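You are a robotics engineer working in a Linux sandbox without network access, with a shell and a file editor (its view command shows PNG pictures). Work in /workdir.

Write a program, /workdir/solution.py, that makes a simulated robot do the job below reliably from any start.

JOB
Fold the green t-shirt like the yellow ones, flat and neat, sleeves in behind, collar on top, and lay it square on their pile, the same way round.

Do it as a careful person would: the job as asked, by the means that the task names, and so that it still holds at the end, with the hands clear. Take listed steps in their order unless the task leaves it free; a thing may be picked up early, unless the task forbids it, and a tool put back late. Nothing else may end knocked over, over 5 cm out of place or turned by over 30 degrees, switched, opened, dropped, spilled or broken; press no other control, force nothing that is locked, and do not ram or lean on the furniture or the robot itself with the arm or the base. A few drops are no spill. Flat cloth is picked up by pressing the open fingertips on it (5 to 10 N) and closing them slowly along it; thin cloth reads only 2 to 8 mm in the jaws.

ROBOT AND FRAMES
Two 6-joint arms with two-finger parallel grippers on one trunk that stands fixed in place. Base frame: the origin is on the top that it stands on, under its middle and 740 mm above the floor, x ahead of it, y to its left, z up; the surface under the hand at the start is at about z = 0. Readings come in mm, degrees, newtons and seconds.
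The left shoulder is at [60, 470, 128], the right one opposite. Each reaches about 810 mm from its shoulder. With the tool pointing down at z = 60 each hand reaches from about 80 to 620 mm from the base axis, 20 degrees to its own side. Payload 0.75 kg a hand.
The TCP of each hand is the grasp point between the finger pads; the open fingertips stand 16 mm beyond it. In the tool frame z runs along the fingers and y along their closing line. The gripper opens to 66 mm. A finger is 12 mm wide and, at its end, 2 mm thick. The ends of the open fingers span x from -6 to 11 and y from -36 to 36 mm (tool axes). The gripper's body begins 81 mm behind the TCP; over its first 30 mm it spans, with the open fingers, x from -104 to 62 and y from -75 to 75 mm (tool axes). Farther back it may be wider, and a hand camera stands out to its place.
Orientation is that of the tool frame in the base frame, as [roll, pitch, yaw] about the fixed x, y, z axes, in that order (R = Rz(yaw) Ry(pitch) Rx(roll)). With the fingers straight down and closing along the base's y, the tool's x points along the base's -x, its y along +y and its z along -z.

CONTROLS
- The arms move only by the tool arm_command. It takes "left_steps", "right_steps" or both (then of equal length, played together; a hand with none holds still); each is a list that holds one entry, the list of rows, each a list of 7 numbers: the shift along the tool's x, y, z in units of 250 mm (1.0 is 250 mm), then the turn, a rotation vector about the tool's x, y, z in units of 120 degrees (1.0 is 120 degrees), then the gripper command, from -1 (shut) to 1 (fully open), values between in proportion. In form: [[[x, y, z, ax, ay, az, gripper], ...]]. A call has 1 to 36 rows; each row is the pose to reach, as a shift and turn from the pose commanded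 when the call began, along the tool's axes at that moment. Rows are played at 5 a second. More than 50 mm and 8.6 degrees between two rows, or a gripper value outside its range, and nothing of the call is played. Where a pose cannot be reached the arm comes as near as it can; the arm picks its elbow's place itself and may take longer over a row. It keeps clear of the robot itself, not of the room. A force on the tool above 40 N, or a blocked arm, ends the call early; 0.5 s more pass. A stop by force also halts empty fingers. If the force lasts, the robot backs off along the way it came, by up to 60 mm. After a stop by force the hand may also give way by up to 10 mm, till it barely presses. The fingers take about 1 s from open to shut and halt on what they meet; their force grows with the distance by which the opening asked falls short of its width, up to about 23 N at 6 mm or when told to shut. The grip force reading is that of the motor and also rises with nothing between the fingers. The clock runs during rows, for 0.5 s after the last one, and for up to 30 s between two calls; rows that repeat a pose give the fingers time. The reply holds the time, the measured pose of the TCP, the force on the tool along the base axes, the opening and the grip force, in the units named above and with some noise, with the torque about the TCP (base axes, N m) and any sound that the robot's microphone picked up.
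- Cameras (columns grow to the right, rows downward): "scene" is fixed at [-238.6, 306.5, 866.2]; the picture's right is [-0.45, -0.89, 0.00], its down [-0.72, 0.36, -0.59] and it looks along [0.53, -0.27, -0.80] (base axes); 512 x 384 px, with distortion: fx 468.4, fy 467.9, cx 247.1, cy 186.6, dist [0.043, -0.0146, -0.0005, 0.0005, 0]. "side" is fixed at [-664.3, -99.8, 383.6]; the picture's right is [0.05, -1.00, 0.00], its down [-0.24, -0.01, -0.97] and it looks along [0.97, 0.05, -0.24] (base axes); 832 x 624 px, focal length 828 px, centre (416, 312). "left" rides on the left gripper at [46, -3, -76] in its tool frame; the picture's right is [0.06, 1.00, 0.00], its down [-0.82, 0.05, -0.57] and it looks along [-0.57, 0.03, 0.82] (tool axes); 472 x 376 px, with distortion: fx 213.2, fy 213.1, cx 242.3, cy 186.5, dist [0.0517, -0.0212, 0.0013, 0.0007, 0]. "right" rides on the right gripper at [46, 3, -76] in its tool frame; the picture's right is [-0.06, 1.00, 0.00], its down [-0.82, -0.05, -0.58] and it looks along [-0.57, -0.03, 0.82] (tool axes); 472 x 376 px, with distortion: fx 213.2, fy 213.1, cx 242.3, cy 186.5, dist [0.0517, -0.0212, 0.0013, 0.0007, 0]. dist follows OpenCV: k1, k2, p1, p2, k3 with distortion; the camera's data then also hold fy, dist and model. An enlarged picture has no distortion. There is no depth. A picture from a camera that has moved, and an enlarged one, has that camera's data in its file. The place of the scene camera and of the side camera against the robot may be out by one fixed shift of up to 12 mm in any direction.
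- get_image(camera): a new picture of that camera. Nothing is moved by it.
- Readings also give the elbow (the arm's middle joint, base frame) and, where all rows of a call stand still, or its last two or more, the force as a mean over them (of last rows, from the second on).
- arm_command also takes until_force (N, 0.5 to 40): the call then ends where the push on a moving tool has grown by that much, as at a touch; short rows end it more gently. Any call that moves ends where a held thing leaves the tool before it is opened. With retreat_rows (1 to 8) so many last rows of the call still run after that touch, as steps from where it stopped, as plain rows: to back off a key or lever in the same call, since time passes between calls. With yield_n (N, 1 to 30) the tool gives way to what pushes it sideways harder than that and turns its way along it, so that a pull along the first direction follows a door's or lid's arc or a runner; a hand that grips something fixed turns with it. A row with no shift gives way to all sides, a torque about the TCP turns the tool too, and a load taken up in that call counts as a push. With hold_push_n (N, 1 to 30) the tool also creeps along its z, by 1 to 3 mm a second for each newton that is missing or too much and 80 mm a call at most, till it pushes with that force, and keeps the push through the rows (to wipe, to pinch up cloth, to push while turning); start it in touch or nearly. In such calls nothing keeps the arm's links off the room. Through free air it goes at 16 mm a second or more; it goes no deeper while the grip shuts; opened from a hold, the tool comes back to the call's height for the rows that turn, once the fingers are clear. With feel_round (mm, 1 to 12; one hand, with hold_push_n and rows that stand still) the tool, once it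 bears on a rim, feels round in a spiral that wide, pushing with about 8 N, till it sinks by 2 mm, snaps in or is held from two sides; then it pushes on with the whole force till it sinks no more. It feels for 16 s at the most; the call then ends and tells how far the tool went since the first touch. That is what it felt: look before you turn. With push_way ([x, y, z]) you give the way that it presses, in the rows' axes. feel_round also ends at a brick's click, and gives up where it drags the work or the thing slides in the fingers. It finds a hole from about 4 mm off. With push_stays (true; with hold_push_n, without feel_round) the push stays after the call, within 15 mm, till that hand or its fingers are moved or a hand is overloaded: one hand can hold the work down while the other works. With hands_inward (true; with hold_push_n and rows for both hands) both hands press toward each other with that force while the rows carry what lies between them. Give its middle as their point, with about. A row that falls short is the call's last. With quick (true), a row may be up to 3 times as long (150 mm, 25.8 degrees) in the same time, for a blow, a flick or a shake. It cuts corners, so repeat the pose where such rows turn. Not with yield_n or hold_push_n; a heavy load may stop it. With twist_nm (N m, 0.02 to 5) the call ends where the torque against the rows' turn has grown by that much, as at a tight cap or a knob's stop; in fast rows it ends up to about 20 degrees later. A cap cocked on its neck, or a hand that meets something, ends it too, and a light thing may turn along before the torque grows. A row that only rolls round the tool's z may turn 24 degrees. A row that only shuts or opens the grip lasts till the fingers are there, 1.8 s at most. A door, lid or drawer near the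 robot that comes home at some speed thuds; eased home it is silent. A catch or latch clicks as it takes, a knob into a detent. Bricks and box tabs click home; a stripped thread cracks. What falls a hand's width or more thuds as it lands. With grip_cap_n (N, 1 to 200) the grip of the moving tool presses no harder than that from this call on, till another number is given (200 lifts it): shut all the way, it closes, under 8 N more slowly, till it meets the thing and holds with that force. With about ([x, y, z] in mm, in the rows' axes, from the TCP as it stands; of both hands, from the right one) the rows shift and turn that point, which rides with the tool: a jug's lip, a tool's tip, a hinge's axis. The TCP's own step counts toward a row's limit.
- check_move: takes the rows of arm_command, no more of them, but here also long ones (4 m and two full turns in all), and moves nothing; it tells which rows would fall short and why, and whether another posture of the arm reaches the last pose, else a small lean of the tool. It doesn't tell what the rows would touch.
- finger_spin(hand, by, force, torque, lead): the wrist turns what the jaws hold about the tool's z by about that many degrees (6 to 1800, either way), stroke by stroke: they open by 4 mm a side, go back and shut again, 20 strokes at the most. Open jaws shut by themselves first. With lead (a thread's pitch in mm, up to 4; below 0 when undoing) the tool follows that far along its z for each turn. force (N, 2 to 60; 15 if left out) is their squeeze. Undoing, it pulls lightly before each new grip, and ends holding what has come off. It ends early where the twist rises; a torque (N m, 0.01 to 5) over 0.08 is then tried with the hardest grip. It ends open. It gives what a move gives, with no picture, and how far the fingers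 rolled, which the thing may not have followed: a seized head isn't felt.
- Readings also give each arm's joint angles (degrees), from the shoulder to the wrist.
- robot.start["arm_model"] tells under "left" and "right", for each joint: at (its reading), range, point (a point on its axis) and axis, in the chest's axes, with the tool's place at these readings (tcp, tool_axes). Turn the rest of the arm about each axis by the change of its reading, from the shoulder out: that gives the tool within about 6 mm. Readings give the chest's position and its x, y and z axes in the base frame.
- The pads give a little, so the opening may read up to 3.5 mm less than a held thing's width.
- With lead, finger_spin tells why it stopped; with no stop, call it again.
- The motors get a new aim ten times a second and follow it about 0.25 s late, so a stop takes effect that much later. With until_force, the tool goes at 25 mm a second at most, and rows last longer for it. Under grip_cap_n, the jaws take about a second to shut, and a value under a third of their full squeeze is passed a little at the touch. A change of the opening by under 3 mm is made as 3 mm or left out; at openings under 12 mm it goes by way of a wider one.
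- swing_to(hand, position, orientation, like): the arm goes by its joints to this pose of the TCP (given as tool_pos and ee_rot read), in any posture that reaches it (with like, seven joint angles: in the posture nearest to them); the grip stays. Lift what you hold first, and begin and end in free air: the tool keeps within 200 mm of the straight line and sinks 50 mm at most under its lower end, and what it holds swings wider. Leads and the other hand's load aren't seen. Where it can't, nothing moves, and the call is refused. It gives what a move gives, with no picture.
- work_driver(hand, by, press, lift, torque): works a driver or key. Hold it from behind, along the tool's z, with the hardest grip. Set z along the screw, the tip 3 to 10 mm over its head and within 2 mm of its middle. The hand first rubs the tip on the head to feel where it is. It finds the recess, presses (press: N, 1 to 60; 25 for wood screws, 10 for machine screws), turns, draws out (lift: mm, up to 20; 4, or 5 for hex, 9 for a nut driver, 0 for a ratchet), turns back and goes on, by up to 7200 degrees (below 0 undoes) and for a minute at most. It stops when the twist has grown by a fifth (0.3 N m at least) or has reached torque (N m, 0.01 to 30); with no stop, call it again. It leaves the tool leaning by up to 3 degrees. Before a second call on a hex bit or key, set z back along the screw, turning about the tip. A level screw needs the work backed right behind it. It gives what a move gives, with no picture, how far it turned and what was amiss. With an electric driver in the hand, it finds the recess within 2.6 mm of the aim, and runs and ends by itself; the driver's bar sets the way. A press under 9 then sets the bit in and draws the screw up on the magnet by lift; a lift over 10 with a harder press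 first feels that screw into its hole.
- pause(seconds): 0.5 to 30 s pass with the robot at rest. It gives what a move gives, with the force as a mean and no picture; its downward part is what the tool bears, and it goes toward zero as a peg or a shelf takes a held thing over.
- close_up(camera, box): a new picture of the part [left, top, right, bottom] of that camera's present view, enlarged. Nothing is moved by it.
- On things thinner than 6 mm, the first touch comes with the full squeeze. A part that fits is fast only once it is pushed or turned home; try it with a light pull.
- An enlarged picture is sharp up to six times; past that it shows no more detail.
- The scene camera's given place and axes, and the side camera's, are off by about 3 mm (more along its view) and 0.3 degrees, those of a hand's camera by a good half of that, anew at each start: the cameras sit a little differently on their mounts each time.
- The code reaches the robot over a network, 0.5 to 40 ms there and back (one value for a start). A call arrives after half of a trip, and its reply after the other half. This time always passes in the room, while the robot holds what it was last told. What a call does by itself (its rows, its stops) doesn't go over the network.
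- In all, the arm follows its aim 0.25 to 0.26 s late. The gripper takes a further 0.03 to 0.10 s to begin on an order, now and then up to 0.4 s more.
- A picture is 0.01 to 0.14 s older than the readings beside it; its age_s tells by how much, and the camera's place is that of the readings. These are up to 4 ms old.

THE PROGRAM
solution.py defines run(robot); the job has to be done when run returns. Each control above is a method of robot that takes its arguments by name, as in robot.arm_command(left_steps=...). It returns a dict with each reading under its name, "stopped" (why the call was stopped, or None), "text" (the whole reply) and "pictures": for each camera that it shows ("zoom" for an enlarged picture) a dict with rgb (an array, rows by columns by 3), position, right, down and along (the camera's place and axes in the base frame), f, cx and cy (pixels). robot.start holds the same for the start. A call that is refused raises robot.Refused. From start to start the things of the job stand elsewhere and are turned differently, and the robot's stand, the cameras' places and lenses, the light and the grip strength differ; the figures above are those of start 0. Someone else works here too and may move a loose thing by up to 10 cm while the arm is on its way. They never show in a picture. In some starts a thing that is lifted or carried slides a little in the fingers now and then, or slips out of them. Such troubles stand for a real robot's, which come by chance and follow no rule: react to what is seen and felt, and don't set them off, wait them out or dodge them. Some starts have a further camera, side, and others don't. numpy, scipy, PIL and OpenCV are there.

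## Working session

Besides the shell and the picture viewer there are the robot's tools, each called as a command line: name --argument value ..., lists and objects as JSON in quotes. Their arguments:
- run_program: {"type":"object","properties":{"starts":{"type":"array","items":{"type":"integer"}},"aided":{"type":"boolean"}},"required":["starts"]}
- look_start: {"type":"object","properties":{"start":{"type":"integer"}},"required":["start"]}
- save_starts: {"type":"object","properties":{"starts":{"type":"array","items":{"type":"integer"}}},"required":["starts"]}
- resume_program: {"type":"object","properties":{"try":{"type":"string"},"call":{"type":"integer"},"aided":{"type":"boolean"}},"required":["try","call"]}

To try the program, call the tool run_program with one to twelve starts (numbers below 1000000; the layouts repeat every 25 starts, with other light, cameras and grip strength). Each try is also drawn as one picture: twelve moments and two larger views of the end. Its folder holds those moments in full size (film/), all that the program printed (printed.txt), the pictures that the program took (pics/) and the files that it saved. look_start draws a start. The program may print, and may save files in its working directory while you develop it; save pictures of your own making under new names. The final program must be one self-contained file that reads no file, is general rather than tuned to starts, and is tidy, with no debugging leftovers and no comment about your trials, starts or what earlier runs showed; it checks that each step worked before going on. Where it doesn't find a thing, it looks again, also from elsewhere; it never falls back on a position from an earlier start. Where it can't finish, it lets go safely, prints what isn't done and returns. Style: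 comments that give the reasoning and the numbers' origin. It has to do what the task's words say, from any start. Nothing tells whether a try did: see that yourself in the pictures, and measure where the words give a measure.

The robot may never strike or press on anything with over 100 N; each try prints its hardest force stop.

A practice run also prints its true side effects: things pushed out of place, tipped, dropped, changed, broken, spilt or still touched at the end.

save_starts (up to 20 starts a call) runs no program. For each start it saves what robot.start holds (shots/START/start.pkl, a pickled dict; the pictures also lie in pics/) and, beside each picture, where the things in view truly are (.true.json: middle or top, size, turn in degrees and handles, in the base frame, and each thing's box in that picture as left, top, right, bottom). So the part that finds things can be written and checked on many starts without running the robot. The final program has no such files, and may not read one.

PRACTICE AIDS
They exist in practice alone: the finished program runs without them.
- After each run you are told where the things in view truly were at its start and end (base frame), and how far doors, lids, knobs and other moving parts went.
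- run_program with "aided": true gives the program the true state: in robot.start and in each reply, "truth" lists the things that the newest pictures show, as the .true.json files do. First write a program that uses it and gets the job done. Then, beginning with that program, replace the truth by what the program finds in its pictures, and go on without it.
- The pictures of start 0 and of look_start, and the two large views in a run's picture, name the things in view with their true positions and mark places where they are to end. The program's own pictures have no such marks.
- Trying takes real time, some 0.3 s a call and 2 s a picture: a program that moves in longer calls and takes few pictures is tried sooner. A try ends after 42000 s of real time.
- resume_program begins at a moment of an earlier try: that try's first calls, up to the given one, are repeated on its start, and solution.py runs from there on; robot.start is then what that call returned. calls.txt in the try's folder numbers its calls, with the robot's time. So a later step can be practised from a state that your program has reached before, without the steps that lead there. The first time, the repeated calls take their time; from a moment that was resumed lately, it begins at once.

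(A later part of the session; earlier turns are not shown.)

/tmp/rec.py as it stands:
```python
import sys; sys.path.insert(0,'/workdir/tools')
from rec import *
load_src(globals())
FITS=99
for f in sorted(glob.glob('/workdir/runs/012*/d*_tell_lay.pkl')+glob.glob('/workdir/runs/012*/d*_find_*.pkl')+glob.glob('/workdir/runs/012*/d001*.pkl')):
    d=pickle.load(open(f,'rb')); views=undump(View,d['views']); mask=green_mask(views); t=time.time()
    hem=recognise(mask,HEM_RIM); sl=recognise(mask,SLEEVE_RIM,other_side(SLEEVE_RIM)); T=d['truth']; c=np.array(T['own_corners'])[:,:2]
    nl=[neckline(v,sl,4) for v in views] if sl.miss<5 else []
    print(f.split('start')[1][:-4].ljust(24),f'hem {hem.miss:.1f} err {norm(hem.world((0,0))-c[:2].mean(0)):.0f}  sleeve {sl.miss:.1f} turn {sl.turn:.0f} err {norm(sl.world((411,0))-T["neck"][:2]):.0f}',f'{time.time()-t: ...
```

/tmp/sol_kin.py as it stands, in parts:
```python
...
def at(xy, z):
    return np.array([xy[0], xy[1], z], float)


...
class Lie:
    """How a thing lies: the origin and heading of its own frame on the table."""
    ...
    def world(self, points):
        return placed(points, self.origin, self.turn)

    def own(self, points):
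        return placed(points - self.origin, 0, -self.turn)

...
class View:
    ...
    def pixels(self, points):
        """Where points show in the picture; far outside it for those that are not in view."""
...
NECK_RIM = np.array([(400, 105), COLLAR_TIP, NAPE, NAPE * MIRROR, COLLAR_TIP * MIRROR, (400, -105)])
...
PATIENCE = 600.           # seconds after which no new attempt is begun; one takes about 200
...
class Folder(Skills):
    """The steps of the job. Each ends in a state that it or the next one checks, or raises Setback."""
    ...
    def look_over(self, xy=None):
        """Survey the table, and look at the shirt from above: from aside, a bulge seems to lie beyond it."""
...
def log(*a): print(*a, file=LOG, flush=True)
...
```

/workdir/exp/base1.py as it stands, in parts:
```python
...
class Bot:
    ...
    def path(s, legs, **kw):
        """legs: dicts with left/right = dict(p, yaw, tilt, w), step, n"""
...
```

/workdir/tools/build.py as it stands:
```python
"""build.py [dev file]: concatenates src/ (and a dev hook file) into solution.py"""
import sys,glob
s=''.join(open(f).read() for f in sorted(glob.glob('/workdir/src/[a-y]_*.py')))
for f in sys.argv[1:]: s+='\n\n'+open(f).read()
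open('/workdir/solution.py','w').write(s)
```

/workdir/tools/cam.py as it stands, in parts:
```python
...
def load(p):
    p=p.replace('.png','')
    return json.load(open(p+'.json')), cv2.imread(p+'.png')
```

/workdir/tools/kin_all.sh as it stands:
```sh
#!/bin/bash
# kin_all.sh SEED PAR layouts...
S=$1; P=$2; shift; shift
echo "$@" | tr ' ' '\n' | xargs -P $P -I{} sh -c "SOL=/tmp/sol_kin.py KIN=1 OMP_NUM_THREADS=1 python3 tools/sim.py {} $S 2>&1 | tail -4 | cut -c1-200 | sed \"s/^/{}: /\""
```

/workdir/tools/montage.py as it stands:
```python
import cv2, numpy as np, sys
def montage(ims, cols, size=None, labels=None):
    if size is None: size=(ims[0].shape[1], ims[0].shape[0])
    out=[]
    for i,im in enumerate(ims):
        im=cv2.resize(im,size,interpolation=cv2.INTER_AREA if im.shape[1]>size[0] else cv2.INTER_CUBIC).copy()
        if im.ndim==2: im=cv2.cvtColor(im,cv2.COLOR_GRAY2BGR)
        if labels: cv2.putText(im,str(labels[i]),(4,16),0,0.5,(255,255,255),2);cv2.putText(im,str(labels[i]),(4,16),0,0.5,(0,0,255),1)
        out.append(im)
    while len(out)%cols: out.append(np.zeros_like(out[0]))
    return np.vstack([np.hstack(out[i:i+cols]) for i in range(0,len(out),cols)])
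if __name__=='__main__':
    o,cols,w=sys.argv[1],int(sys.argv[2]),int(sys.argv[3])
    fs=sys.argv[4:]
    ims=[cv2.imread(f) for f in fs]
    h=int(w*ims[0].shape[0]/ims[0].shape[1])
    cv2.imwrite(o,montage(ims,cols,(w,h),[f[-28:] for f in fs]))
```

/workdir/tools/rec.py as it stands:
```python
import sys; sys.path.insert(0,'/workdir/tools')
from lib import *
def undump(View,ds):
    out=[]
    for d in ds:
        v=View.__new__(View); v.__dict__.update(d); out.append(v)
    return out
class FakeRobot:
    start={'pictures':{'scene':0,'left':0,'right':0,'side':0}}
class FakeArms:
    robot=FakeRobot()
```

```bash
cd /workdir; cat > dev/b28.py <<'EOF'
# ---- batch variant: the real checks; stop after the first packet; two starts exercise the fallbacks
CAP = 7000; PATIENCE = 215
REDO, SWAP = (806,), (812,)
_front = Folder.shows_front; SEEN = {'front': 0, 'flaws': 0}
def _logged_front(self, half):
    seen = _front(self, half); t = DEV['truth']; SEEN['front'] += 1
    log('FRONT seen', seen, 'true', t and half.own(np.array(t['own_corners'][3][:2]))[1] > 0)
    if START in SWAP:
        if SEEN['front'] == 1: return False
        raise TimeUp
    return seen
Folder.shows_front = _logged_front
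_flaws2, _shake = Folder.flaws, Folder.shake_out
def _forced_flaws(self):
    global PATIENCE
    out = _flaws2(self); SEEN['flaws'] += 1
    if START in REDO: PATIENCE = 1000; return out + ['forced']
    return out
def _stopping_shake(self, hand):
    _shake(self, hand)
    if SEEN['flaws'] and START in REDO: self.look_over(); raise TimeUp
Folder.flaws, Folder.shake_out = _forced_flaws, _stopping_shake
EOF
python3 tools/build.py dev/hooks.py dev/b28.py; cp solution.py /tmp/sol_kin.py; rm -rf /tmp/src_028; cp -r src /tmp/src_028; python3 -c "import ast;ast.parse(open('solution.py').read())"; bash tools/kin_all.sh 0 2 1 8
```

```text
1: The shirt lies folded on the pile.
1: 1 0 robot s 178 real 57 extent on pile [-114.  -93.] [113.  93.] neck [101.  20.] hems [[74.0, 32.0], [74.0, -32.0]]
8: The shirt lies folded on the pile.
8: 8 0 robot s 176 real 57 extent on pile [-114.  -93.] [113.  93.] neck [101.  20.] hems [[74.0, 32.0], [74.0, -32.0]]
```

run_program --starts '[801,802,803,805,806,807,808,812,816,819,823,824]' --aided true

```text
start 801: the program ran to its end; ended at 256 s after 208 calls; force stops 0; side effects: none; picture: runs/028_start801/film.png
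truly, at the start (base frame, mm): green t-shirt middle [191.0, 145.0, 22.0], its own corners (two of the hem, then the upper outer ends) [[216.0, 95.0, 3.0], [185.0, 149.0, 2.0], [252.0, 180.0, 1.0], [78.0, 97.0, 2.0]], the middle of its top edge [155.0, 190.0, 2.0], 22% lying open; folded yellow t-shirt middle [128.0, -239.0, 31.0], turned -63.0 degrees; folded yellow t-shirt middle [125.0, -240.0, 10.0], turned -65.0 degrees; shallow washing basket middle [500.0, 470.0, 35.0], turned -90.0 degrees
truly, at the end (base frame, mm): green t-shirt middle [135.0, -243.0, 55.0], its own corners (two of the hem, then the upper outer ends) [[197.0, -169.0, 43.0], [212.0, -205.0, 43.0], [152.0, -200.0, 43.0], [161.0, -265.0, 64.0]], the middle of its top edge [235.0, -191.0, 41.0], 28% lying open; shallow washing basket middle [500.0, 470.0, 35.0], turned -90.0 degrees; folded yellow t-shirt middle [129.0, -234.0, 31.0], turned -61.0 degrees; folded yellow t-shirt middle [125.0, -236.0, 10.0], turned -64.0 degrees
The shirt lies folded on the pile.

start 802: the program ran to its end; ended at 244 s after 193 calls; force stops 0; side effects: none; picture: runs/028_start802/film.png
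truly, at the start (base frame, mm): green t-shirt middle [202.0, 30.0, 22.0], its own corners (two of the hem, then the upper outer ends) [[226.0, -20.0, 3.0], [196.0, 34.0, 2.0], [264.0, 63.0, 1.0], [88.0, -16.0, 2.0]], the middle of its top edge [167.0, 75.0, 2.0], 22% lying open; folded yellow t-shirt middle [184.0, -238.0, 31.0], turned -99.0 degrees; folded yellow t-shirt middle [182.0, -240.0, 10.0], turned -102.0 degrees; shallow washing basket middle [500.0, 370.0, 35.0], turned -90.0 degrees
truly, at the end (base frame, mm): green t-shirt middle [177.0, -243.0, 54.0], its own corners (two of the hem, then the upper outer ends) [[256.0, -231.0, 44.0], [258.0, -269.0, 47.0], [256.0, -241.0, 43.0], [176.0, -275.0, 59.0]], the middle of its top edge [291.0, -270.0, 52.0], 29% lying open; shallow washing basket middle [500.0, 370.0, 35.0], turned -90.0 degrees; folded yellow t-shirt middle [185.0, -237.0, 31.0], turned -98.0 degrees; folded yellow t-shirt middle [183.0, -240.0, 10.0], turned -101.0 degrees
The shirt lies folded on the pile.

start 803: the program ran to its end; ended at 411 s after 342 calls; force stops 0; side effects: none; picture: runs/028_start803/film.png
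truly, at the start (base frame, mm): green t-shirt middle [2.0, 219.0, 22.0], its own corners (two of the hem, then the upper outer ends) [[33.0, 173.0, 3.0], [-5.0, 222.0, 2.0], [58.0, 262.0, 1.0], [-105.0, 157.0, 2.0]], the middle of its top edge [-40.0, 259.0, 2.0], 22% lying open; shallow washing basket middle [400.0, 520.0, 35.0], turned -90.0 degrees; folded yellow t-shirt middle [60.0, -239.0, 31.0], turned -103.0 degrees
truly, at the end (base frame, mm): green t-shirt middle [432.0, 67.0, 5.0], its own corners (two of the hem, then the upper outer ends) [[512.0, 285.0, 2.0], [299.0, 134.0, 10.0], [443.0, -168.0, 7.0], [251.0, 126.0, 8.0]], the middle of its top edge [388.0, -91.0, 2.0], 56% lying open; folded yellow t-shirt middle [60.0, -239.0, 31.0], turned -103.0 degrees
Setback: the shoulders did not come to lie flat
Beginning anew, for it does not lie on the pile.
Setback: a corner of the shirt is not where it should be
Setback: a corner of the shirt is not where it should be
Setback: a corner of the shirt is not where it should be

start 805: the program ran to its end; ended at 238 s after 193 calls; force stops 0; side effects: none; picture: runs/028_start805/film.png
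truly, at the start (base frame, mm): green t-shirt middle [165.0, 165.0, 22.0], its own corners (two of the hem, then the upper outer ends) [[184.0, 112.0, 3.0], [160.0, 169.0, 2.0], [230.0, 191.0, 1.0], [47.0, 132.0, 2.0]], the middle of its top edge [135.0, 214.0, 2.0], 22% lying open; shallow washing basket middle [450.0, 420.0, 35.0], turned -90.0 degrees; folded yellow t-shirt middle [78.0, -233.0, 31.0], turned -68.0 degrees; folded yellow t-shirt middle [75.0, -231.0, 10.0], turned -70.0 degrees
truly, at the end (base frame, mm): green t-shirt middle [76.0, -237.0, 54.0], its own corners (two of the hem, then the upper outer ends) [[150.0, -191.0, 43.0], [159.0, -219.0, 43.0], [97.0, -221.0, 42.0], [114.0, -266.0, 57.0]], the middle of its top edge [181.0, -183.0, 48.0], 29% lying open; shallow washing basket middle [450.0, 420.0, 35.0], turned -90.0 degrees; folded yellow t-shirt middle [78.0, -233.0, 31.0], turned -68.0 degrees
The shirt lies folded on the pile.

start 806: the program ran to its end; ended at 345 s after 298 calls; force stops 0; side effects: school tee is still touched; picture: runs/028_start806/film.png
truly, at the start (base frame, mm): green t-shirt middle [141.0, 182.0, 22.0], its own corners (two of the hem, then the upper outer ends) [[167.0, 133.0, 3.0], [135.0, 186.0, 2.0], [202.0, 218.0, 1.0], [28.0, 133.0, 2.0]], the middle of its top edge [104.0, 226.0, 2.0], 22% lying open; shallow washing basket middle [500.0, 470.0, 35.0], turned -90.0 degrees; folded yellow t-shirt middle [111.0, -215.0, 31.0], turned -67.0 degrees; folded yellow t-shirt middle [108.0, -213.0, 10.0], turned -70.0 degrees
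truly, at the end (base frame, mm): green t-shirt middle [187.0, 150.0, 59.0], its own corners (two of the hem, then the upper outer ends) [[120.0, 216.0, 215.0], [126.0, 198.0, 112.0], [258.0, 122.0, 1.0], [252.0, 211.0, 1.0]], the middle of its top edge [268.0, 110.0, 6.0], 24% lying open; folded yellow t-shirt middle [111.0, -215.0, 31.0], turned -67.0 degrees; folded yellow t-shirt middle [108.0, -213.0, 10.0], turned -70.0 degrees
Setback: the way of a hand is not free
Beginning anew, for its edges are off those of the pile and something sticks out and forced.
Setback: a corner of the shirt is not where it should be

start 807: the program ran to its end; ended at 333 s after 283 calls; force stops 0; side effects: none; picture: runs/028_start807/film.png
truly, at the start (base frame, mm): green t-shirt middle [94.0, 193.0, 22.0], its own corners (two of the hem, then the upper outer ends) [[110.0, 140.0, 3.0], [89.0, 198.0, 2.0], [160.0, 217.0, 1.0], [-26.0, 166.0, 2.0]], the middle of its top edge [66.0, 244.0, 2.0], 22% lying open; folded yellow t-shirt middle [105.0, -251.0, 31.0], turned -107.0 degrees; folded yellow t-shirt middle [103.0, -247.0, 10.0], turned -110.0 degrees; shallow washing basket middle [450.0, 520.0, 35.0], turned -90.0 degrees
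truly, at the end (base frame, mm): green t-shirt middle [332.0, -14.0, 8.0], its own corners (two of the hem, then the upper outer ends) [[506.0, -72.0, 3.0], [302.0, 112.0, 2.0], [228.0, 122.0, 1.0], [452.0, -158.0, 1.0]], the middle of its top edge [425.0, 55.0, 2.0], 52% lying open; shallow washing basket middle [450.0, 520.0, 35.0], turned -90.0 degrees; folded yellow t-shirt middle [105.0, -251.0, 31.0], turned -107.0 degrees; folded yellow t-shirt middle [103.0, -247.0, 10.0], turned -110.0 degrees
Setback: the front of the shirt does not show
Not done: the shirt is not neatly folded and stacked, for it does not lie on the pile.

start 808: the program ran to its end; ended at 246 s after 193 calls; force stops 0; side effects: none; picture: runs/028_start808/film.png
truly, at the start (base frame, mm): green t-shirt middle [147.0, 140.0, 22.0], its own corners (two of the hem, then the upper outer ends) [[150.0, 84.0, 3.0], [143.0, 146.0, 2.0], [217.0, 147.0, 1.0], [24.0, 141.0, 2.0]], the middle of its top edge [131.0, 195.0, 2.0], 22% lying open; shallow washing basket middle [500.0, 470.0, 35.0], turned -90.0 degrees; folded yellow t-shirt middle [144.0, -177.0, 31.0], turned -99.0 degrees; folded yellow t-shirt middle [143.0, -179.0, 10.0], turned -102.0 degrees
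truly, at the end (base frame, mm): green t-shirt middle [143.0, -182.0, 55.0], its own corners (two of the hem, then the upper outer ends) [[230.0, -161.0, 43.0], [224.0, -194.0, 46.0], [215.0, -187.0, 45.0], [141.0, -203.0, 61.0]], the middle of its top edge [257.0, -203.0, 46.0], 28% lying open; shallow washing basket middle [500.0, 470.0, 35.0], turned -90.0 degrees; folded yellow t-shirt middle [144.0, -177.0, 31.0], turned -99.0 degrees; folded yellow t-shirt middle [143.0, -179.0, 10.0], turned -102.0 degrees
The shirt lies folded on the pile.

start 812: the program ran to its end; ended at 330 s after 274 calls; force stops 0; side effects: school tee is still touched; picture: runs/028_start812/film.png
truly, at the start (base frame, mm): green t-shirt middle [195.0, 180.0, 22.0], its own corners (two of the hem, then the upper outer ends) [[223.0, 132.0, 3.0], [189.0, 183.0, 2.0], [253.0, 219.0, 1.0], [85.0, 124.0, 2.0]], the middle of its top edge [155.0, 222.0, 2.0], 22% lying open; shallow washing basket middle [500.0, 470.0, 35.0], turned -90.0 degrees; folded yellow t-shirt middle [179.0, -202.0, 31.0], turned -105.0 degrees; folded yellow t-shirt middle [177.0, -199.0, 10.0], turned -108.0 degrees
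truly, at the end (base frame, mm): green t-shirt middle [426.0, -3.0, 7.0], its own corners (two of the hem, then the upper outer ends) [[564.0, -135.0, 2.0], [457.0, 137.0, 2.0], [390.0, 221.0, 1.0], [481.0, -179.0, 1.0]], the middle of its top edge [530.0, 31.0, 2.0], 51% lying open; folded yellow t-shirt middle [179.0, -202.0, 31.0], turned -105.0 degrees; folded yellow t-shirt middle [177.0, -199.0, 10.0], turned -108.0 degrees; shallow washing basket middle [500.0, 470.0, 35.0], turned -90.0 degrees

start 816: the program ran to its end; ended at 261 s after 208 calls; force stops 0; side effects: none; picture: runs/028_start816/film.png
truly, at the start (base frame, mm): green t-shirt middle [200.0, 2.0, 22.0], its own corners (two of the hem, then the upper outer ends) [[218.0, -50.0, 3.0], [195.0, 7.0, 2.0], [266.0, 28.0, 1.0], [81.0, -28.0, 2.0]], the middle of its top edge [171.0, 52.0, 2.0], 22% lying open; shallow washing basket middle [500.0, 370.0, 35.0], turned -90.0 degrees; folded yellow t-shirt middle [134.0, -237.0, 31.0], turned -109.0 degrees; folded yellow t-shirt middle [132.0, -231.0, 10.0], turned -111.0 degrees
truly, at the end (base frame, mm): green t-shirt middle [132.0, -244.0, 53.0], its own corners (two of the hem, then the upper outer ends) [[201.0, -226.0, 56.0], [216.0, -297.0, 43.0], [193.0, -242.0, 43.0], [136.0, -277.0, 53.0]], the middle of its top edge [249.0, -271.0, 40.0], 31% lying open; shallow washing basket middle [500.0, 370.0, 35.0], turned -90.0 degrees; folded yellow t-shirt middle [134.0, -237.0, 31.0], turned -109.0 degrees; folded yellow t-shirt middle [132.0, -231.0, 10.0], turned -111.0 degrees
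The shirt lies folded on the pile.

start 819: the program ran to its end; ended at 226 s after 192 calls; force stops 0; side effects: none; picture: runs/028_start819/film.png
truly, at the start (base frame, mm): green t-shirt middle [215.0, 237.0, 22.0], its own corners (two of the hem, then the upper outer ends) [[239.0, 187.0, 3.0], [209.0, 241.0, 2.0], [277.0, 271.0, 1.0], [101.0, 191.0, 2.0]], the middle of its top edge [179.0, 282.0, 2.0], 22% lying open; shallow washing basket middle [500.0, 520.0, 35.0], turned -90.0 degrees; folded yellow t-shirt middle [217.0, -245.0, 31.0], turned -87.0 degrees; folded yellow t-shirt middle [217.0, -241.0, 10.0], turned -90.0 degrees
truly, at the end (base frame, mm): green t-shirt middle [216.0, -248.0, 52.0], its own corners (two of the hem, then the upper outer ends) [[306.0, -218.0, 46.0], [300.0, -277.0, 46.0], [229.0, -240.0, 43.0], [229.0, -280.0, 51.0]], the middle of its top edge [327.0, -219.0, 43.0], 30% lying open; folded yellow t-shirt middle [219.0, -243.0, 31.0], turned -85.0 degrees; folded yellow t-shirt middle [219.0, -238.0, 10.0], turned -88.0 degrees; shallow washing basket middle [500.0, 520.0, 35.0], turned -90.0 degrees
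Not done: the shirt is not neatly folded and stacked, for its collar does not show in the middle.

start 823: the program ran to its end; ended at 251 s after 198 calls; force stops 0; side effects: none; picture: runs/028_start823/film.png
truly, at the start (base frame, mm): green t-shirt middle [124.0, 139.0, 22.0], its own corners (two of the hem, then the upper outer ends) [[145.0, 88.0, 3.0], [119.0, 144.0, 2.0], [188.0, 169.0, 1.0], [8.0, 100.0, 2.0]], the middle of its top edge [91.0, 187.0, 2.0], 22% lying open; shallow washing basket middle [400.0, 420.0, 35.0], turned -90.0 degrees; folded yellow t-shirt middle [106.0, -224.0, 31.0], turned -107.0 degrees; folded yellow t-shirt middle [105.0, -219.0, 10.0], turned -110.0 degrees
truly, at the end (base frame, mm): green t-shirt middle [105.0, -230.0, 53.0], its own corners (two of the hem, then the upper outer ends) [[188.0, -222.0, 43.0], [194.0, -280.0, 43.0], [166.0, -207.0, 43.0], [100.0, -262.0, 55.0]], the middle of its top edge [219.0, -258.0, 43.0], 30% lying open; shallow washing basket middle [400.0, 420.0, 35.0], turned -90.0 degrees; folded yellow t-shirt middle [109.0, -222.0, 31.0], turned -106.0 degrees; folded yellow t-shirt middle [107.0, -219.0, 10.0], turned -108.0 degrees
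The shirt lies folded on the pile.

start 824: the program ran to its end; ended at 238 s after 193 calls; force stops 0; side effects: none; picture: runs/028_start824/film.png
truly, at the start (base frame, mm): green t-shirt middle [212.0, 155.0, 22.0], its own corners (two of the hem, then the upper outer ends) [[224.0, 100.0, 3.0], [208.0, 160.0, 2.0], [280.0, 173.0, 1.0], [91.0, 136.0, 2.0]], the middle of its top edge [188.0, 207.0, 2.0], 22% lying open; folded yellow t-shirt middle [230.0, -156.0, 31.0], turned -67.0 degrees; folded yellow t-shirt middle [227.0, -154.0, 10.0], turned -69.0 degrees; shallow washing basket middle [500.0, 470.0, 35.0], turned -90.0 degrees
truly, at the end (base frame, mm): green t-shirt middle [222.0, -172.0, 53.0], its own corners (two of the hem, then the upper outer ends) [[271.0, -112.0, 51.0], [291.0, -153.0, 43.0], [261.0, -161.0, 43.0], [253.0, -186.0, 55.0]], the middle of its top edge [331.0, -119.0, 48.0], 31% lying open; folded yellow t-shirt middle [224.0, -158.0, 31.0], turned -69.0 degrees; shallow washing basket middle [500.0, 470.0, 35.0], turned -90.0 degrees; folded yellow t-shirt middle [226.0, -154.0, 10.0], turned -70.0 degrees
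Not done: the shirt is not neatly folded and stacked, for its edges are off those of the pile.
```

```bash
cd /workdir; for d in runs/028_*; do echo "== $d"; grep -E "SETBACK|FRONT|FLAWS|TIME UP|^END|crease|neckline" $d/log.txt | cut -c1-150 | sed 's/^ *//' ; done; sed -n 1,40p tools/packets.py
```

```text
== runs/028_start801
= neckline 0.801 left
FRONT seen True true True
= crease b -100.0 a 201
= crease b 100.0 a 198
= crease b 100.0 a 198
= crease b 100.0 a 198
= crease b 100.0 a 197
= crease b 100.0 a 197
FLAWS []
END 255.0 4980.202917814255 {'name': 'green t-shirt', 'centre': [135.0, -243.0, 55.0], 'corners': [[91.0, -348.0, 61.0], [274.0, -271.0, 52.0], [173.0
== runs/028_start802
= neckline 1.016 left
FRONT seen True true True
= crease b -100.0 a 192
= crease b 100.0 a 191
= crease b 100.0 a 191
= crease b 100.0 a 191
= crease b 100.0 a 189
= crease b 100.0 a 189
FLAWS []
END 243.3 5027.441398382187 {'name': 'green t-shirt', 'centre': [177.0, -243.0, 54.0], 'corners': [[268.0, -356.0, 48.0], [297.0, -173.0, 50.0], [92.0
== runs/028_start803
SETBACK the shoulders did not come to lie flat
SETBACK it does not lie on the pile
SETBACK a corner of the shirt is not where it should be
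SETBACK a corner of the shirt is not where it should be
SETBACK a corner of the shirt is not where it should be
TIME UP
END 408.8 7008.42474770546 {'name': 'green t-shirt', 'centre': [432.0, 67.0, 5.0], 'corners': [[432.0, -164.0, 5.0], [534.0, -156.0, 10.0], [505.0, 30
== runs/028_start805
= neckline 0.965 left
FRONT seen True true True
= crease b -100.0 a 193
= crease b 100.0 a 191
= crease b 100.0 a 191
= crease b 100.0 a 191
= crease b 100.0 a 190
= crease b 100.0 a 190
FLAWS []
END 237.7 4687.618951320648 {'name': 'green t-shirt', 'centre': [76.0, -237.0, 54.0], 'corners': [[38.0, -357.0, 49.0], [201.0, -267.0, 53.0], [136.0,
== runs/028_start806
= neckline 0.747 left
FRONT seen True true True
= crease b -100.0 a 199
= crease b 100.0 a 192
= crease b 100.0 a 192
= crease b 100.0 a 192
= crease b 100.0 a 194
= crease b 100.0 a 194
= crease b 100.0 a 198
= crease b 100.0 a 200
SETBACK the way of a hand is not free
SETBACK the way of a hand is not free
FLAWS ['its edges are off those of the pile', 'something sticks out']
SETBACK a corner of the shirt is not where it should be
TIME UP
END 344.4 7063.259027719498 {'name': 'green t-shirt', 'centre': [187.0, 150.0, 59.0], 'corners': [[199.0, 24.0, 24.0], [310.0, 128.0, 14.0], [266.0, 2
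== runs/028_start807
= neckline 0.000 right
= neckline 0.019 right
FRONT seen False true True
= neckline 0.024 left
= neckline 0.000 right
= neckline 0.031 right
FRONT seen False true False
SETBACK the front of the shirt does not show
SETBACK it does not lie on the pile
END 332.7 6099.802771568298 {'name': 'green t-shirt', 'centre': [332.0, -14.0, 8.0], 'corners': [[360.0, -196.0, 9.0], [506.0, -72.0, 3.0], [259.0, 16
== runs/028_start808
= neckline 0.800 left
FRONT seen True true True
= crease b -100.0 a 198
= crease b 100.0 a 191
= crease b 100.0 a 191
= crease b 100.0 a 191
= crease b 100.0 a 190
= crease b 100.0 a 190
FLAWS []
END 245.0 4574.199087142944 {'name': 'green t-shirt', 'centre': [143.0, -182.0, 55.0], 'corners': [[249.0, -268.0, 63.0], [244.0, -96.0, 47.0], [52.0,
== runs/028_start812
= neckline 0.902 left
FRONT seen True true True
TIME UP
END 329.6 7037.819714546204 {'name': 'green t-shirt', 'centre': [426.0, -3.0, 7.0], 'corners': [[389.0, -195.0, 6.0], [565.0, -135.0, 13.0], [398.0, 2
== runs/028_start816
= neckline 0.000 left
= neckline 0.501 right
FRONT seen True true True
= crease b -100.0 a 199
= crease b 100.0 a 191
= crease b 100.0 a 191
= crease b 100.0 a 191
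= crease b 100.0 a 191
= crease b 100.0 a 191
FLAWS []
END 260.2 5245.226844072342 {'name': 'green t-shirt', 'centre': [132.0, -244.0, 53.0], 'corners': [[200.0, -374.0, 40.0], [248.0, -175.0, 58.0], [49.0
== runs/028_start819
= neckline 0.495 left
FRONT seen True true True
= crease b -100.0 a 188
= crease b 100.0 a 195
= crease b 100.0 a 195
= crease b 100.0 a 195
= crease b 100.0 a 202
= crease b 100.0 a 202
FLAWS ['its collar does not show in the middle']
END 225.1 4809.568227767944 {'name': 'green t-shirt', 'centre': [216.0, -248.0, 52.0], 'corners': [[142.0, -362.0, 23.0], [336.0, -322.0, 62.0], [300.
== runs/028_start823
= neckline 0.000 right
= neckline 0.609 right
FRONT seen True true True
= crease b -100.0 a 203
= crease b 100.0 a 192
= crease b 100.0 a 192
= crease b 100.0 a 192
= crease b 100.0 a 194
= crease b 100.0 a 194
FLAWS []
END 250.3 5154.597573518753 {'name': 'green t-shirt', 'centre': [105.0, -230.0, 53.0], 'corners': [[184.0, -356.0, 47.0], [228.0, -166.0, 51.0], [25.0
== runs/028_start824
= neckline 0.632 left
FRONT seen True true True
= crease b -100.0 a 189
= crease b 100.0 a 193
= crease b 100.0 a 193
= crease b 100.0 a 193
= crease b 100.0 a 190
= crease b 100.0 a 190
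FLAWS ['its edges are off those of the pile']
END 237.1 4727.410536766052 {'name': 'green t-shirt', 'centre': [222.0, -172.0, 53.0], 'corners': [[172.0, -286.0, 54.0], [347.0, -222.0, 42.0], [271.
"""packets.py RUN: the first look at each packet, in the true pile's frame"""
import sys; sys.path.insert(0,'/workdir/tools')
from top import *
import re
ims=[]
for run in sorted(glob.glob(f'/workdir/runs/{sys.argv[1]}_start*')):
    fs=sorted(glob.glob(run+'/d*.pkl')); i=[k for k,f in enumerate(fs) if 'take_fold_line' in f]
    if not i: continue
    fs=[f for f in fs[i[0]+1:] if 'flaws' in f or 'look_over' in f]
    if not fs: continue
    d=pickle.load(open(fs[0],'rb')); p=d['pile']; views=[v for v in undump(View,d['views']) if v.camera in HANDS]; h=wrap(p['yaw']+90); c=np.array(p['centre'][:2])
    ax=np.arange(168,-168,-.7); g=plane(ax,ax,58); g[...,:2]=placed(g[...,:2],c,h); tot=0;W=1e-30
    for v in views:
        rgb,seen=v.sample(g); ray=g-np.float32(v.pos); f2=(ray*ray).sum(-1); w=seen*np.float64(ray[...,2]**4/f2**3*1e5)**6; tot=tot+w[...,None]*rgb; W=W+w
    im=np.uint8(np.clip(tot/W[...,None]*1.25,0,255))[...,::-1].copy()
    for m,col in((0,(0,0,255)),(25,(255,255,255))): cv2.rectangle(im,(int((168-94.5-m)/.7),int((168-114.5-m)/.7)),(int((168+94.5+m)/.7),int((168+114.5+m)/.7)),col,1)
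    t=d['truth']; C=placed(np.array(t['corners'])[:,:2]-c,0,-h); cv2.polylines(im,[np.int32((168-C[:,::-1])/.7)],True,(255,0,0),1)
    cv2.putText(im,f"{run[-3:]} top {t['top_z']:.0f}",(8,24),0,.7,(255,255,255),2); ims.append(im); print(run[-3:],C.round().tolist(),'neck',placed(np.array(t['neck'][:2])-c,0,-h).round())
cv2.imwrite('/workdir/view/sheet.jpg',montage(ims,4,(480,480)))
```

```bash
cd /workdir; python3 tools/packets.py 028
```

```text
801 [[-89.0, -81.0], [109.0, -103.0], [98.0, 85.0], [-109.0, 75.0]] neck [114. -14.]
802 [[99.0, -106.0], [102.0, 79.0], [-107.0, 92.0], [-119.0, -59.0]] neck [110. -18.]
805 [[-84.0, -100.0], [101.0, -78.0], [98.0, 89.0], [-112.0, 84.0]] neck [114.   8.]
806 [[-91.0, -72.0], [106.0, -63.0], [101.0, 96.0], [-142.0, 90.0]] neck [103.  41.]
808 [[118.0, -73.0], [86.0, 96.0], [-106.0, 82.0], [-91.0, -85.0]] neck [116.  -8.]
816 [[107.0, -108.0], [88.0, 96.0], [-116.0, 75.0], [-94.0, -69.0]] neck [120.   5.]
819 [[-87.0, -112.0], [110.0, -89.0], [90.0, 97.0], [-108.0, 82.0]] neck [110.  14.]
823 [[109.0, -108.0], [99.0, 87.0], [-110.0, 79.0], [-97.0, -81.0]] neck [116.  -4.]
824 [[-94.0, -101.0], [92.0, -104.0], [85.0, 90.0], [-111.0, 81.0]] neck [114.  -2.]
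```

View /workdir/view/sheet.jpg

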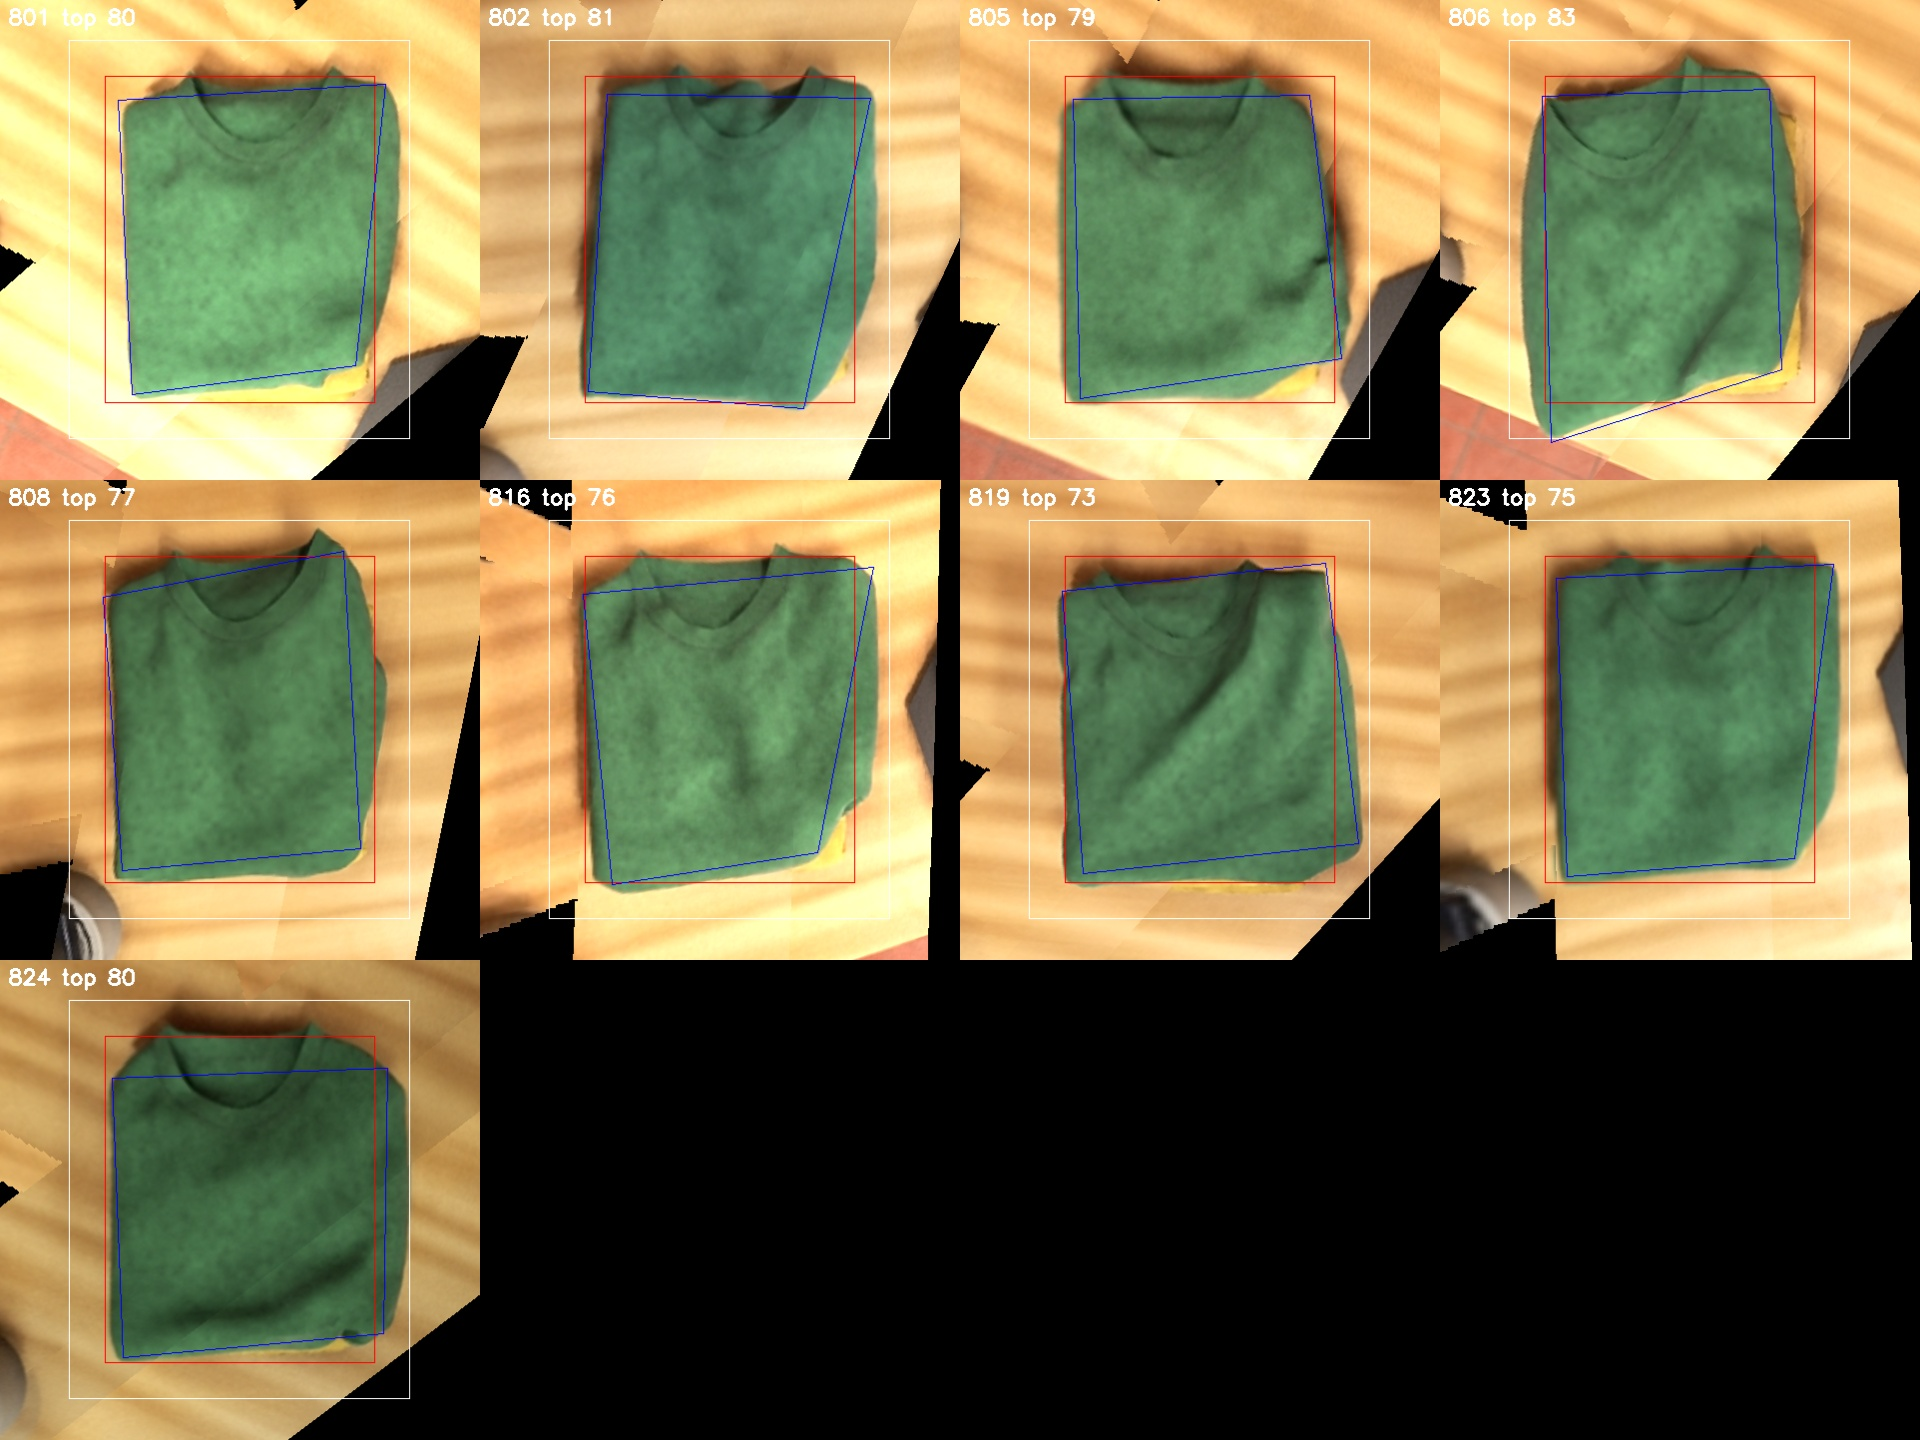

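```bash
cd /workdir; cat tools/necks.py; cat tools/top.py; ls runs/028_start807 | tr '\n' ' '; grep -n -B12 -A12 "FRONT seen False true True" runs/028_start807/log.txt | cut -c1-220
```

```text
"""necks.py out files...: the neck region in the shirt's frame, by the best views; F/B = true face."""
import sys; sys.path.insert(0,'/workdir/tools')
from rec import *
load_src(globals())
from montage import montage
RIM=np.array([(400,105),COLLAR_TIP,NAPE,NAPE*MIRROR,COLLAR_TIP*MIRROR,(400,-105)])
def neck_of(f):
    d=pickle.load(open(f,'rb')); views=undump(View,d['views']); t=d['truth']
    if t['neck'][2]>25: return None
    mask=green_mask(views); n=np.array(t['neck'][:2]); best=None
    for turn in range(0,360,30):
        m=Match(mask,RIM,Lie(n-placed((411,0),0,turn),turn))
        if norm(m.world((411,0))-n)<25 and (best is None or m.miss<best.miss): best=m
    if best is None or best.miss>3.6: return None
    c=best.own(np.array(t['own_corners'])[:,:2]); return views,best,c[3,1]>c[2,1]
if __name__=='__main__':
  ims=[]
  for f in sys.argv[2:]:
    r=neck_of(f)
    if not r: continue
    views,lie,front=r; g=plane(np.arange(440,310,-.6),np.arange(95,-95,-.6),5); g[...,:2]=lie.world(g[...,:2]); c=at(lie.world((380,0)),0)
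    def q(v):
        rgb,seen=v.sample(g); r=c-v.pos; return 1e-9+(seen&(greenness(rgb)>0))[60:170,60:-60].mean()**4*v.focal[0]*abs(r[2])/norm(r)**2
    for v in sorted(views,key=q)[::-1][:1]:
        rgb,seen=v.sample(g); m=np.median(rgb[80:,60:-60,1]); im=np.uint8(np.clip((rgb[...,1]/m-1)*300+128,0,255)); im=cv2.cvtColor(im,cv2.COLOR_GRAY2BGR)
        cv2.putText(im,'FB'[not front]+f.split('start')[-1][:8]+f' {v.camera[0]} {1/q(v):.1f} m{lie.miss:.1f}',(3,18),0,.65,(0,0,255),2); ims.append(im); print(f,front)
  cv2.imwrite(sys.argv[1],montage(ims,8,(237,162)))
"""top.py out cols files...: fused top views of dumps, with the true corners."""
import sys; sys.path.insert(0,'/workdir/tools')
from rec import *
import os
load_src(globals())
from montage import montage
def ortho(views,xs,ys,z=4,power=3):
    grid=plane(xs,ys,z); tot=0; W=1e-30
    for v in views:
        rgb,seen=v.sample(grid); b=rgb.max(-1); robot=(b<30)|((b<110)&(saturation(rgb)<.3))|(rgb[...,2]>rgb[...,1]); seen&=~(robot&(greenness(rgb)<.5))
        ray=grid-np.float32(v.pos); f2=(ray*ray).sum(-1); w=seen*np.float64(v.focal[0]**2*ray[...,2]**4/f2**3)**power; tot=tot+w[...,None]*rgb; W=W+w
    return np.uint8(np.clip(tot/W[...,None]*1.25,0,255))
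def draw(f,res=1.3,box=eval(os.environ.get("BOX","(20,700,-400,420)"))):
    d=pickle.load(open(f,'rb')); views=[v for v in undump(View,d["views"]) if not os.environ.get("NOSCENE") or v.camera!="scene"]; xs,ys=np.arange(box[1],box[0],-res),np.arange(box[3],box[2],-res)
    im=ortho(views,xs,ys)[...,::-1].copy(); px=lambda p:tuple(np.int32([(box[3]-p[1])/res,(box[1]-p[0])/res]).tolist())
    t=d['truth']
    if t:
        for i,c in enumerate(t['own_corners']+[t['neck']]): cv2.circle(im,px(c),3,(0,0,255),-1); cv2.putText(im,'0123n'[i],px(np.add(c[:2],(0,-6))),0,.6,(255,255,255),2)
    cv2.putText(im,f.split('start')[-1][:-4],(5,22),0,.7,(255,255,255),2); return im
if __name__=='__main__':
    ims=[draw(f) for f in sys.argv[3:]]; c=int(sys.argv[2]); w=min(1900//c,900); cv2.imwrite(sys.argv[1],montage(ims,c,(w,w*ims[0].shape[0]//ims[0].shape[1])))
calls.txt d001_get_bearings.pkl d002_look_over.pkl d004_pinch.pkl d008_pinch.pkl d012_look_over.pkl d014_pinch.pkl d018_look_over.pkl d020_pinch.pkl d024_look_over.pkl d025_fold_in_half.pkl d029_pinch.pkl d034_pinch.pkl d038_pinch.pkl d042_look_over.pkl d044_pinch.pkl d048_look_over.pkl d050_pinch.pkl d054_look_over.pkl d055_fold_in_half.pkl d060_flaws.pkl film film.png log.txt moves.pkl n026_neck.pkl n027_neck.pkl n056_neck.pkl n057_neck.pkl n058_neck.pkl pics printed.txt s003_nip.jpg s005_trail.jpg s006_trail.jpg s007_nip.jpg s009_carry.jpg s010_shake_out.jpg s011_release.jpg s013_nip.jpg s015_carry.jpg s016_lay_by_sleeves.jpg s017_release.jpg s019_nip.jpg s021_carry.jpg s022_fold_in_half.jpg s023_release.jpg s028_nip.jpg s030_swap_hands.jpg s031_swap_hands.jpg s032_release.jpg s033_nip.jpg s035_trail.jpg s036_trail.jpg s037_nip.jpg s039_carry.jpg s040_shake_out.jpg s041_release.jpg s043_nip.jpg s045_carry.jpg s046_lay_by_sleeves.jpg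 s047_release.jpg s049_nip.jpg s051_carry.jpg s052_fold_in_half.jpg s053_release.jpg s059_release.jpg s061_end.jpg solution.py state042_take_far_corners.pkl state080_lay_by_sleeves.pkl state107_fold_in_half.pkl state141_swap_hands.pkl state171_take_far_corners.pkl state210_lay_by_sleeves.pkl state237_fold_in_half.pkl state272_recover.pkl state275_flaws.pkl 144-        #129 t=161.5 rows 5 real 4 l [384. 246. 355.] w 65.5 g 0.1 Fz 8 r [ 384. -238.  360.] w 65.5 g 0.0 Fz 5 
145-        ROOM Pile([ 111. -258.],-12.2,True top42) basket [439. 442.] [105.0, -251.0, 31.0] -107.0
146-        #132 t=164.0 rows 5 real 6 r [ 380. -294.  347.] w 65.5 g 0.0 Fz -2 
147-        #133 t=166.2 rows 8 real 5 l [327.  35. 265.] w 65.5 g 0.0 Fz -7 
148-    < fold_in_half Lie([ 102. -216.],41.8,m4.1)
149-    > shows_front (Lie([ 102. -216.],41.8,m4.1)) t=166 real=3274
150-      = neckline 0.000 right
151-      #136 t=168.1 rows 4 real 3 l [370.  58. 202.] w 65.5 g 0.1 Fz 5 
152-      #138 t=170.5 rows 9 real 6 l [381. 301. 335.] w 65.5 g 0.1 Fz -5 
153-      #139 t=173.1 rows 10 real 7 r [355.  -1. 211.] w 65.5 g 0.0 Fz -5 
154-      = neckline 0.019 right
155-    < shows_front False
156:FRONT seen False true True
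157-    > swap_hands (Lie([ 102. -216.],41.8,m4.1)) t=173 real=3296
158-      > pinch ({right:fn}) t=173 real=3296
159-        #142 t=177.1 rows 14 real 10 r [ 461. -175.  131.] w 65.5 g 0.1 Fz 2 
160-        > nip ({right:P([ 462. -188.    0.],y-27,l[ 0. -0.])},5.0) t=177 real=3309
161-          #144 t=179.0 rows 4 real 6 r [ 464. -183.   34.] w 30.0 g 0.0 Fz 3 
162-          #145 t=180.2 rows 3 real 25 r [ 463. -183.   17.] w 29.2 g 0.0 Fz 15 
163-          #146 t=183.1 rows 6 real 100 r [ 458. -187.   26.] w 3.0 g 17.0 Fz -3 
164-          SNAP 28 nip corners [[300, 139, 5], [506, -70, 6], [456, -188, 23], [180, 164, 6]] neck [241, -70, 10] open 0.51 top 43.0 pile [105.0, -251.0, 31.0] -107.0
165-          POSES {left:P([380. 300. 330.],y-90,l[0. 0.]),right:P([ 459. -188.   32.],y-27,l[0. 0.])} TIPS [382. 297. 324.] [ 457. -193.   12.]
166-      > hoist (right,[ 391. -101.]) t=183 real=3445
167-        > guide ({right:[ 459. -188.  130.]},{right:[ 459. -188.  330.]},{right:[ 391. -101.  545.]}) t=183 real=3445
168-          #149 t=187.7 rows 17 real 140 r [390. -92. 534.] w 3.0 g 16.7 Fz 11 
```

```bash
cd /workdir; cat > tools/nk.py <<'EOF'
"""nk.py files: the enlarged neck views"""
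import sys; sys.path.insert(0,'/workdir/tools')
from top import *
ims=[]
for f in sys.argv[1:]:
    d=pickle.load(open(f,'rb')); v=undump(View,[d['view']])[0]; im=v.rgb[...,::-1].copy(); im[v.clear==0]//=2
    lie=Lie(d['lie'][1],d['lie'][2]); P=np.array([at(lie.world(p),8) for p in NECK_RIM]); cv2.polylines(im,[np.int32(v.pixels(P))],False,(0,0,255),1)
    im=cv2.resize(im,(470,470*im.shape[0]//im.shape[1])); cv2.putText(im,f.split('start')[-1][:8]+f" {d['out']:.2f} {v.camera}",(5,22),0,.7,(255,255,255),2); ims.append(im); print(f,v.rgb.shape,v.pos.round())
cv2.imwrite('/workdir/view/sheet.jpg',montage(ims,4,(470,420)))
EOF
python3 tools/nk.py runs/028_start807/n0*pkl runs/028_start816/n0*pkl runs/028_start823/n0*pkl runs/028_start819/n0*pkl runs/028_start824/n0*pkl; python3 tools/top.py view/top.jpg 3 runs/028_start807/d018*.pkl runs/028_start807/d025*.pkl runs/028_start807/d055*.pkl
```

```text
runs/028_start807/n026_neck.pkl (376, 472, 3) [ 374. -347.  426.]
runs/028_start807/n027_neck.pkl (376, 472, 3) [323. -54. 281.]
runs/028_start807/n056_neck.pkl (376, 472, 3) [298.  74. 338.]
runs/028_start807/n057_neck.pkl (376, 472, 3) [ 375. -347.  425.]
runs/028_start807/n058_neck.pkl (376, 472, 3) [336. -52. 276.]
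runs/028_start816/n028_neck.pkl (376, 472, 3) [373. 346. 424.]
runs/028_start816/n029_neck.pkl (376, 472, 3) [ 346. -124.  344.]
runs/028_start823/n026_neck.pkl (376, 472, 3) [ 374. -347.  426.]
runs/028_start823/n027_neck.pkl (376, 472, 3) [302. -35. 279.]
runs/028_start819/n026_neck.pkl (376, 472, 3) [358.  92. 325.]
runs/028_start824/n026_neck.pkl (376, 472, 3) [353. 109. 316.]
```

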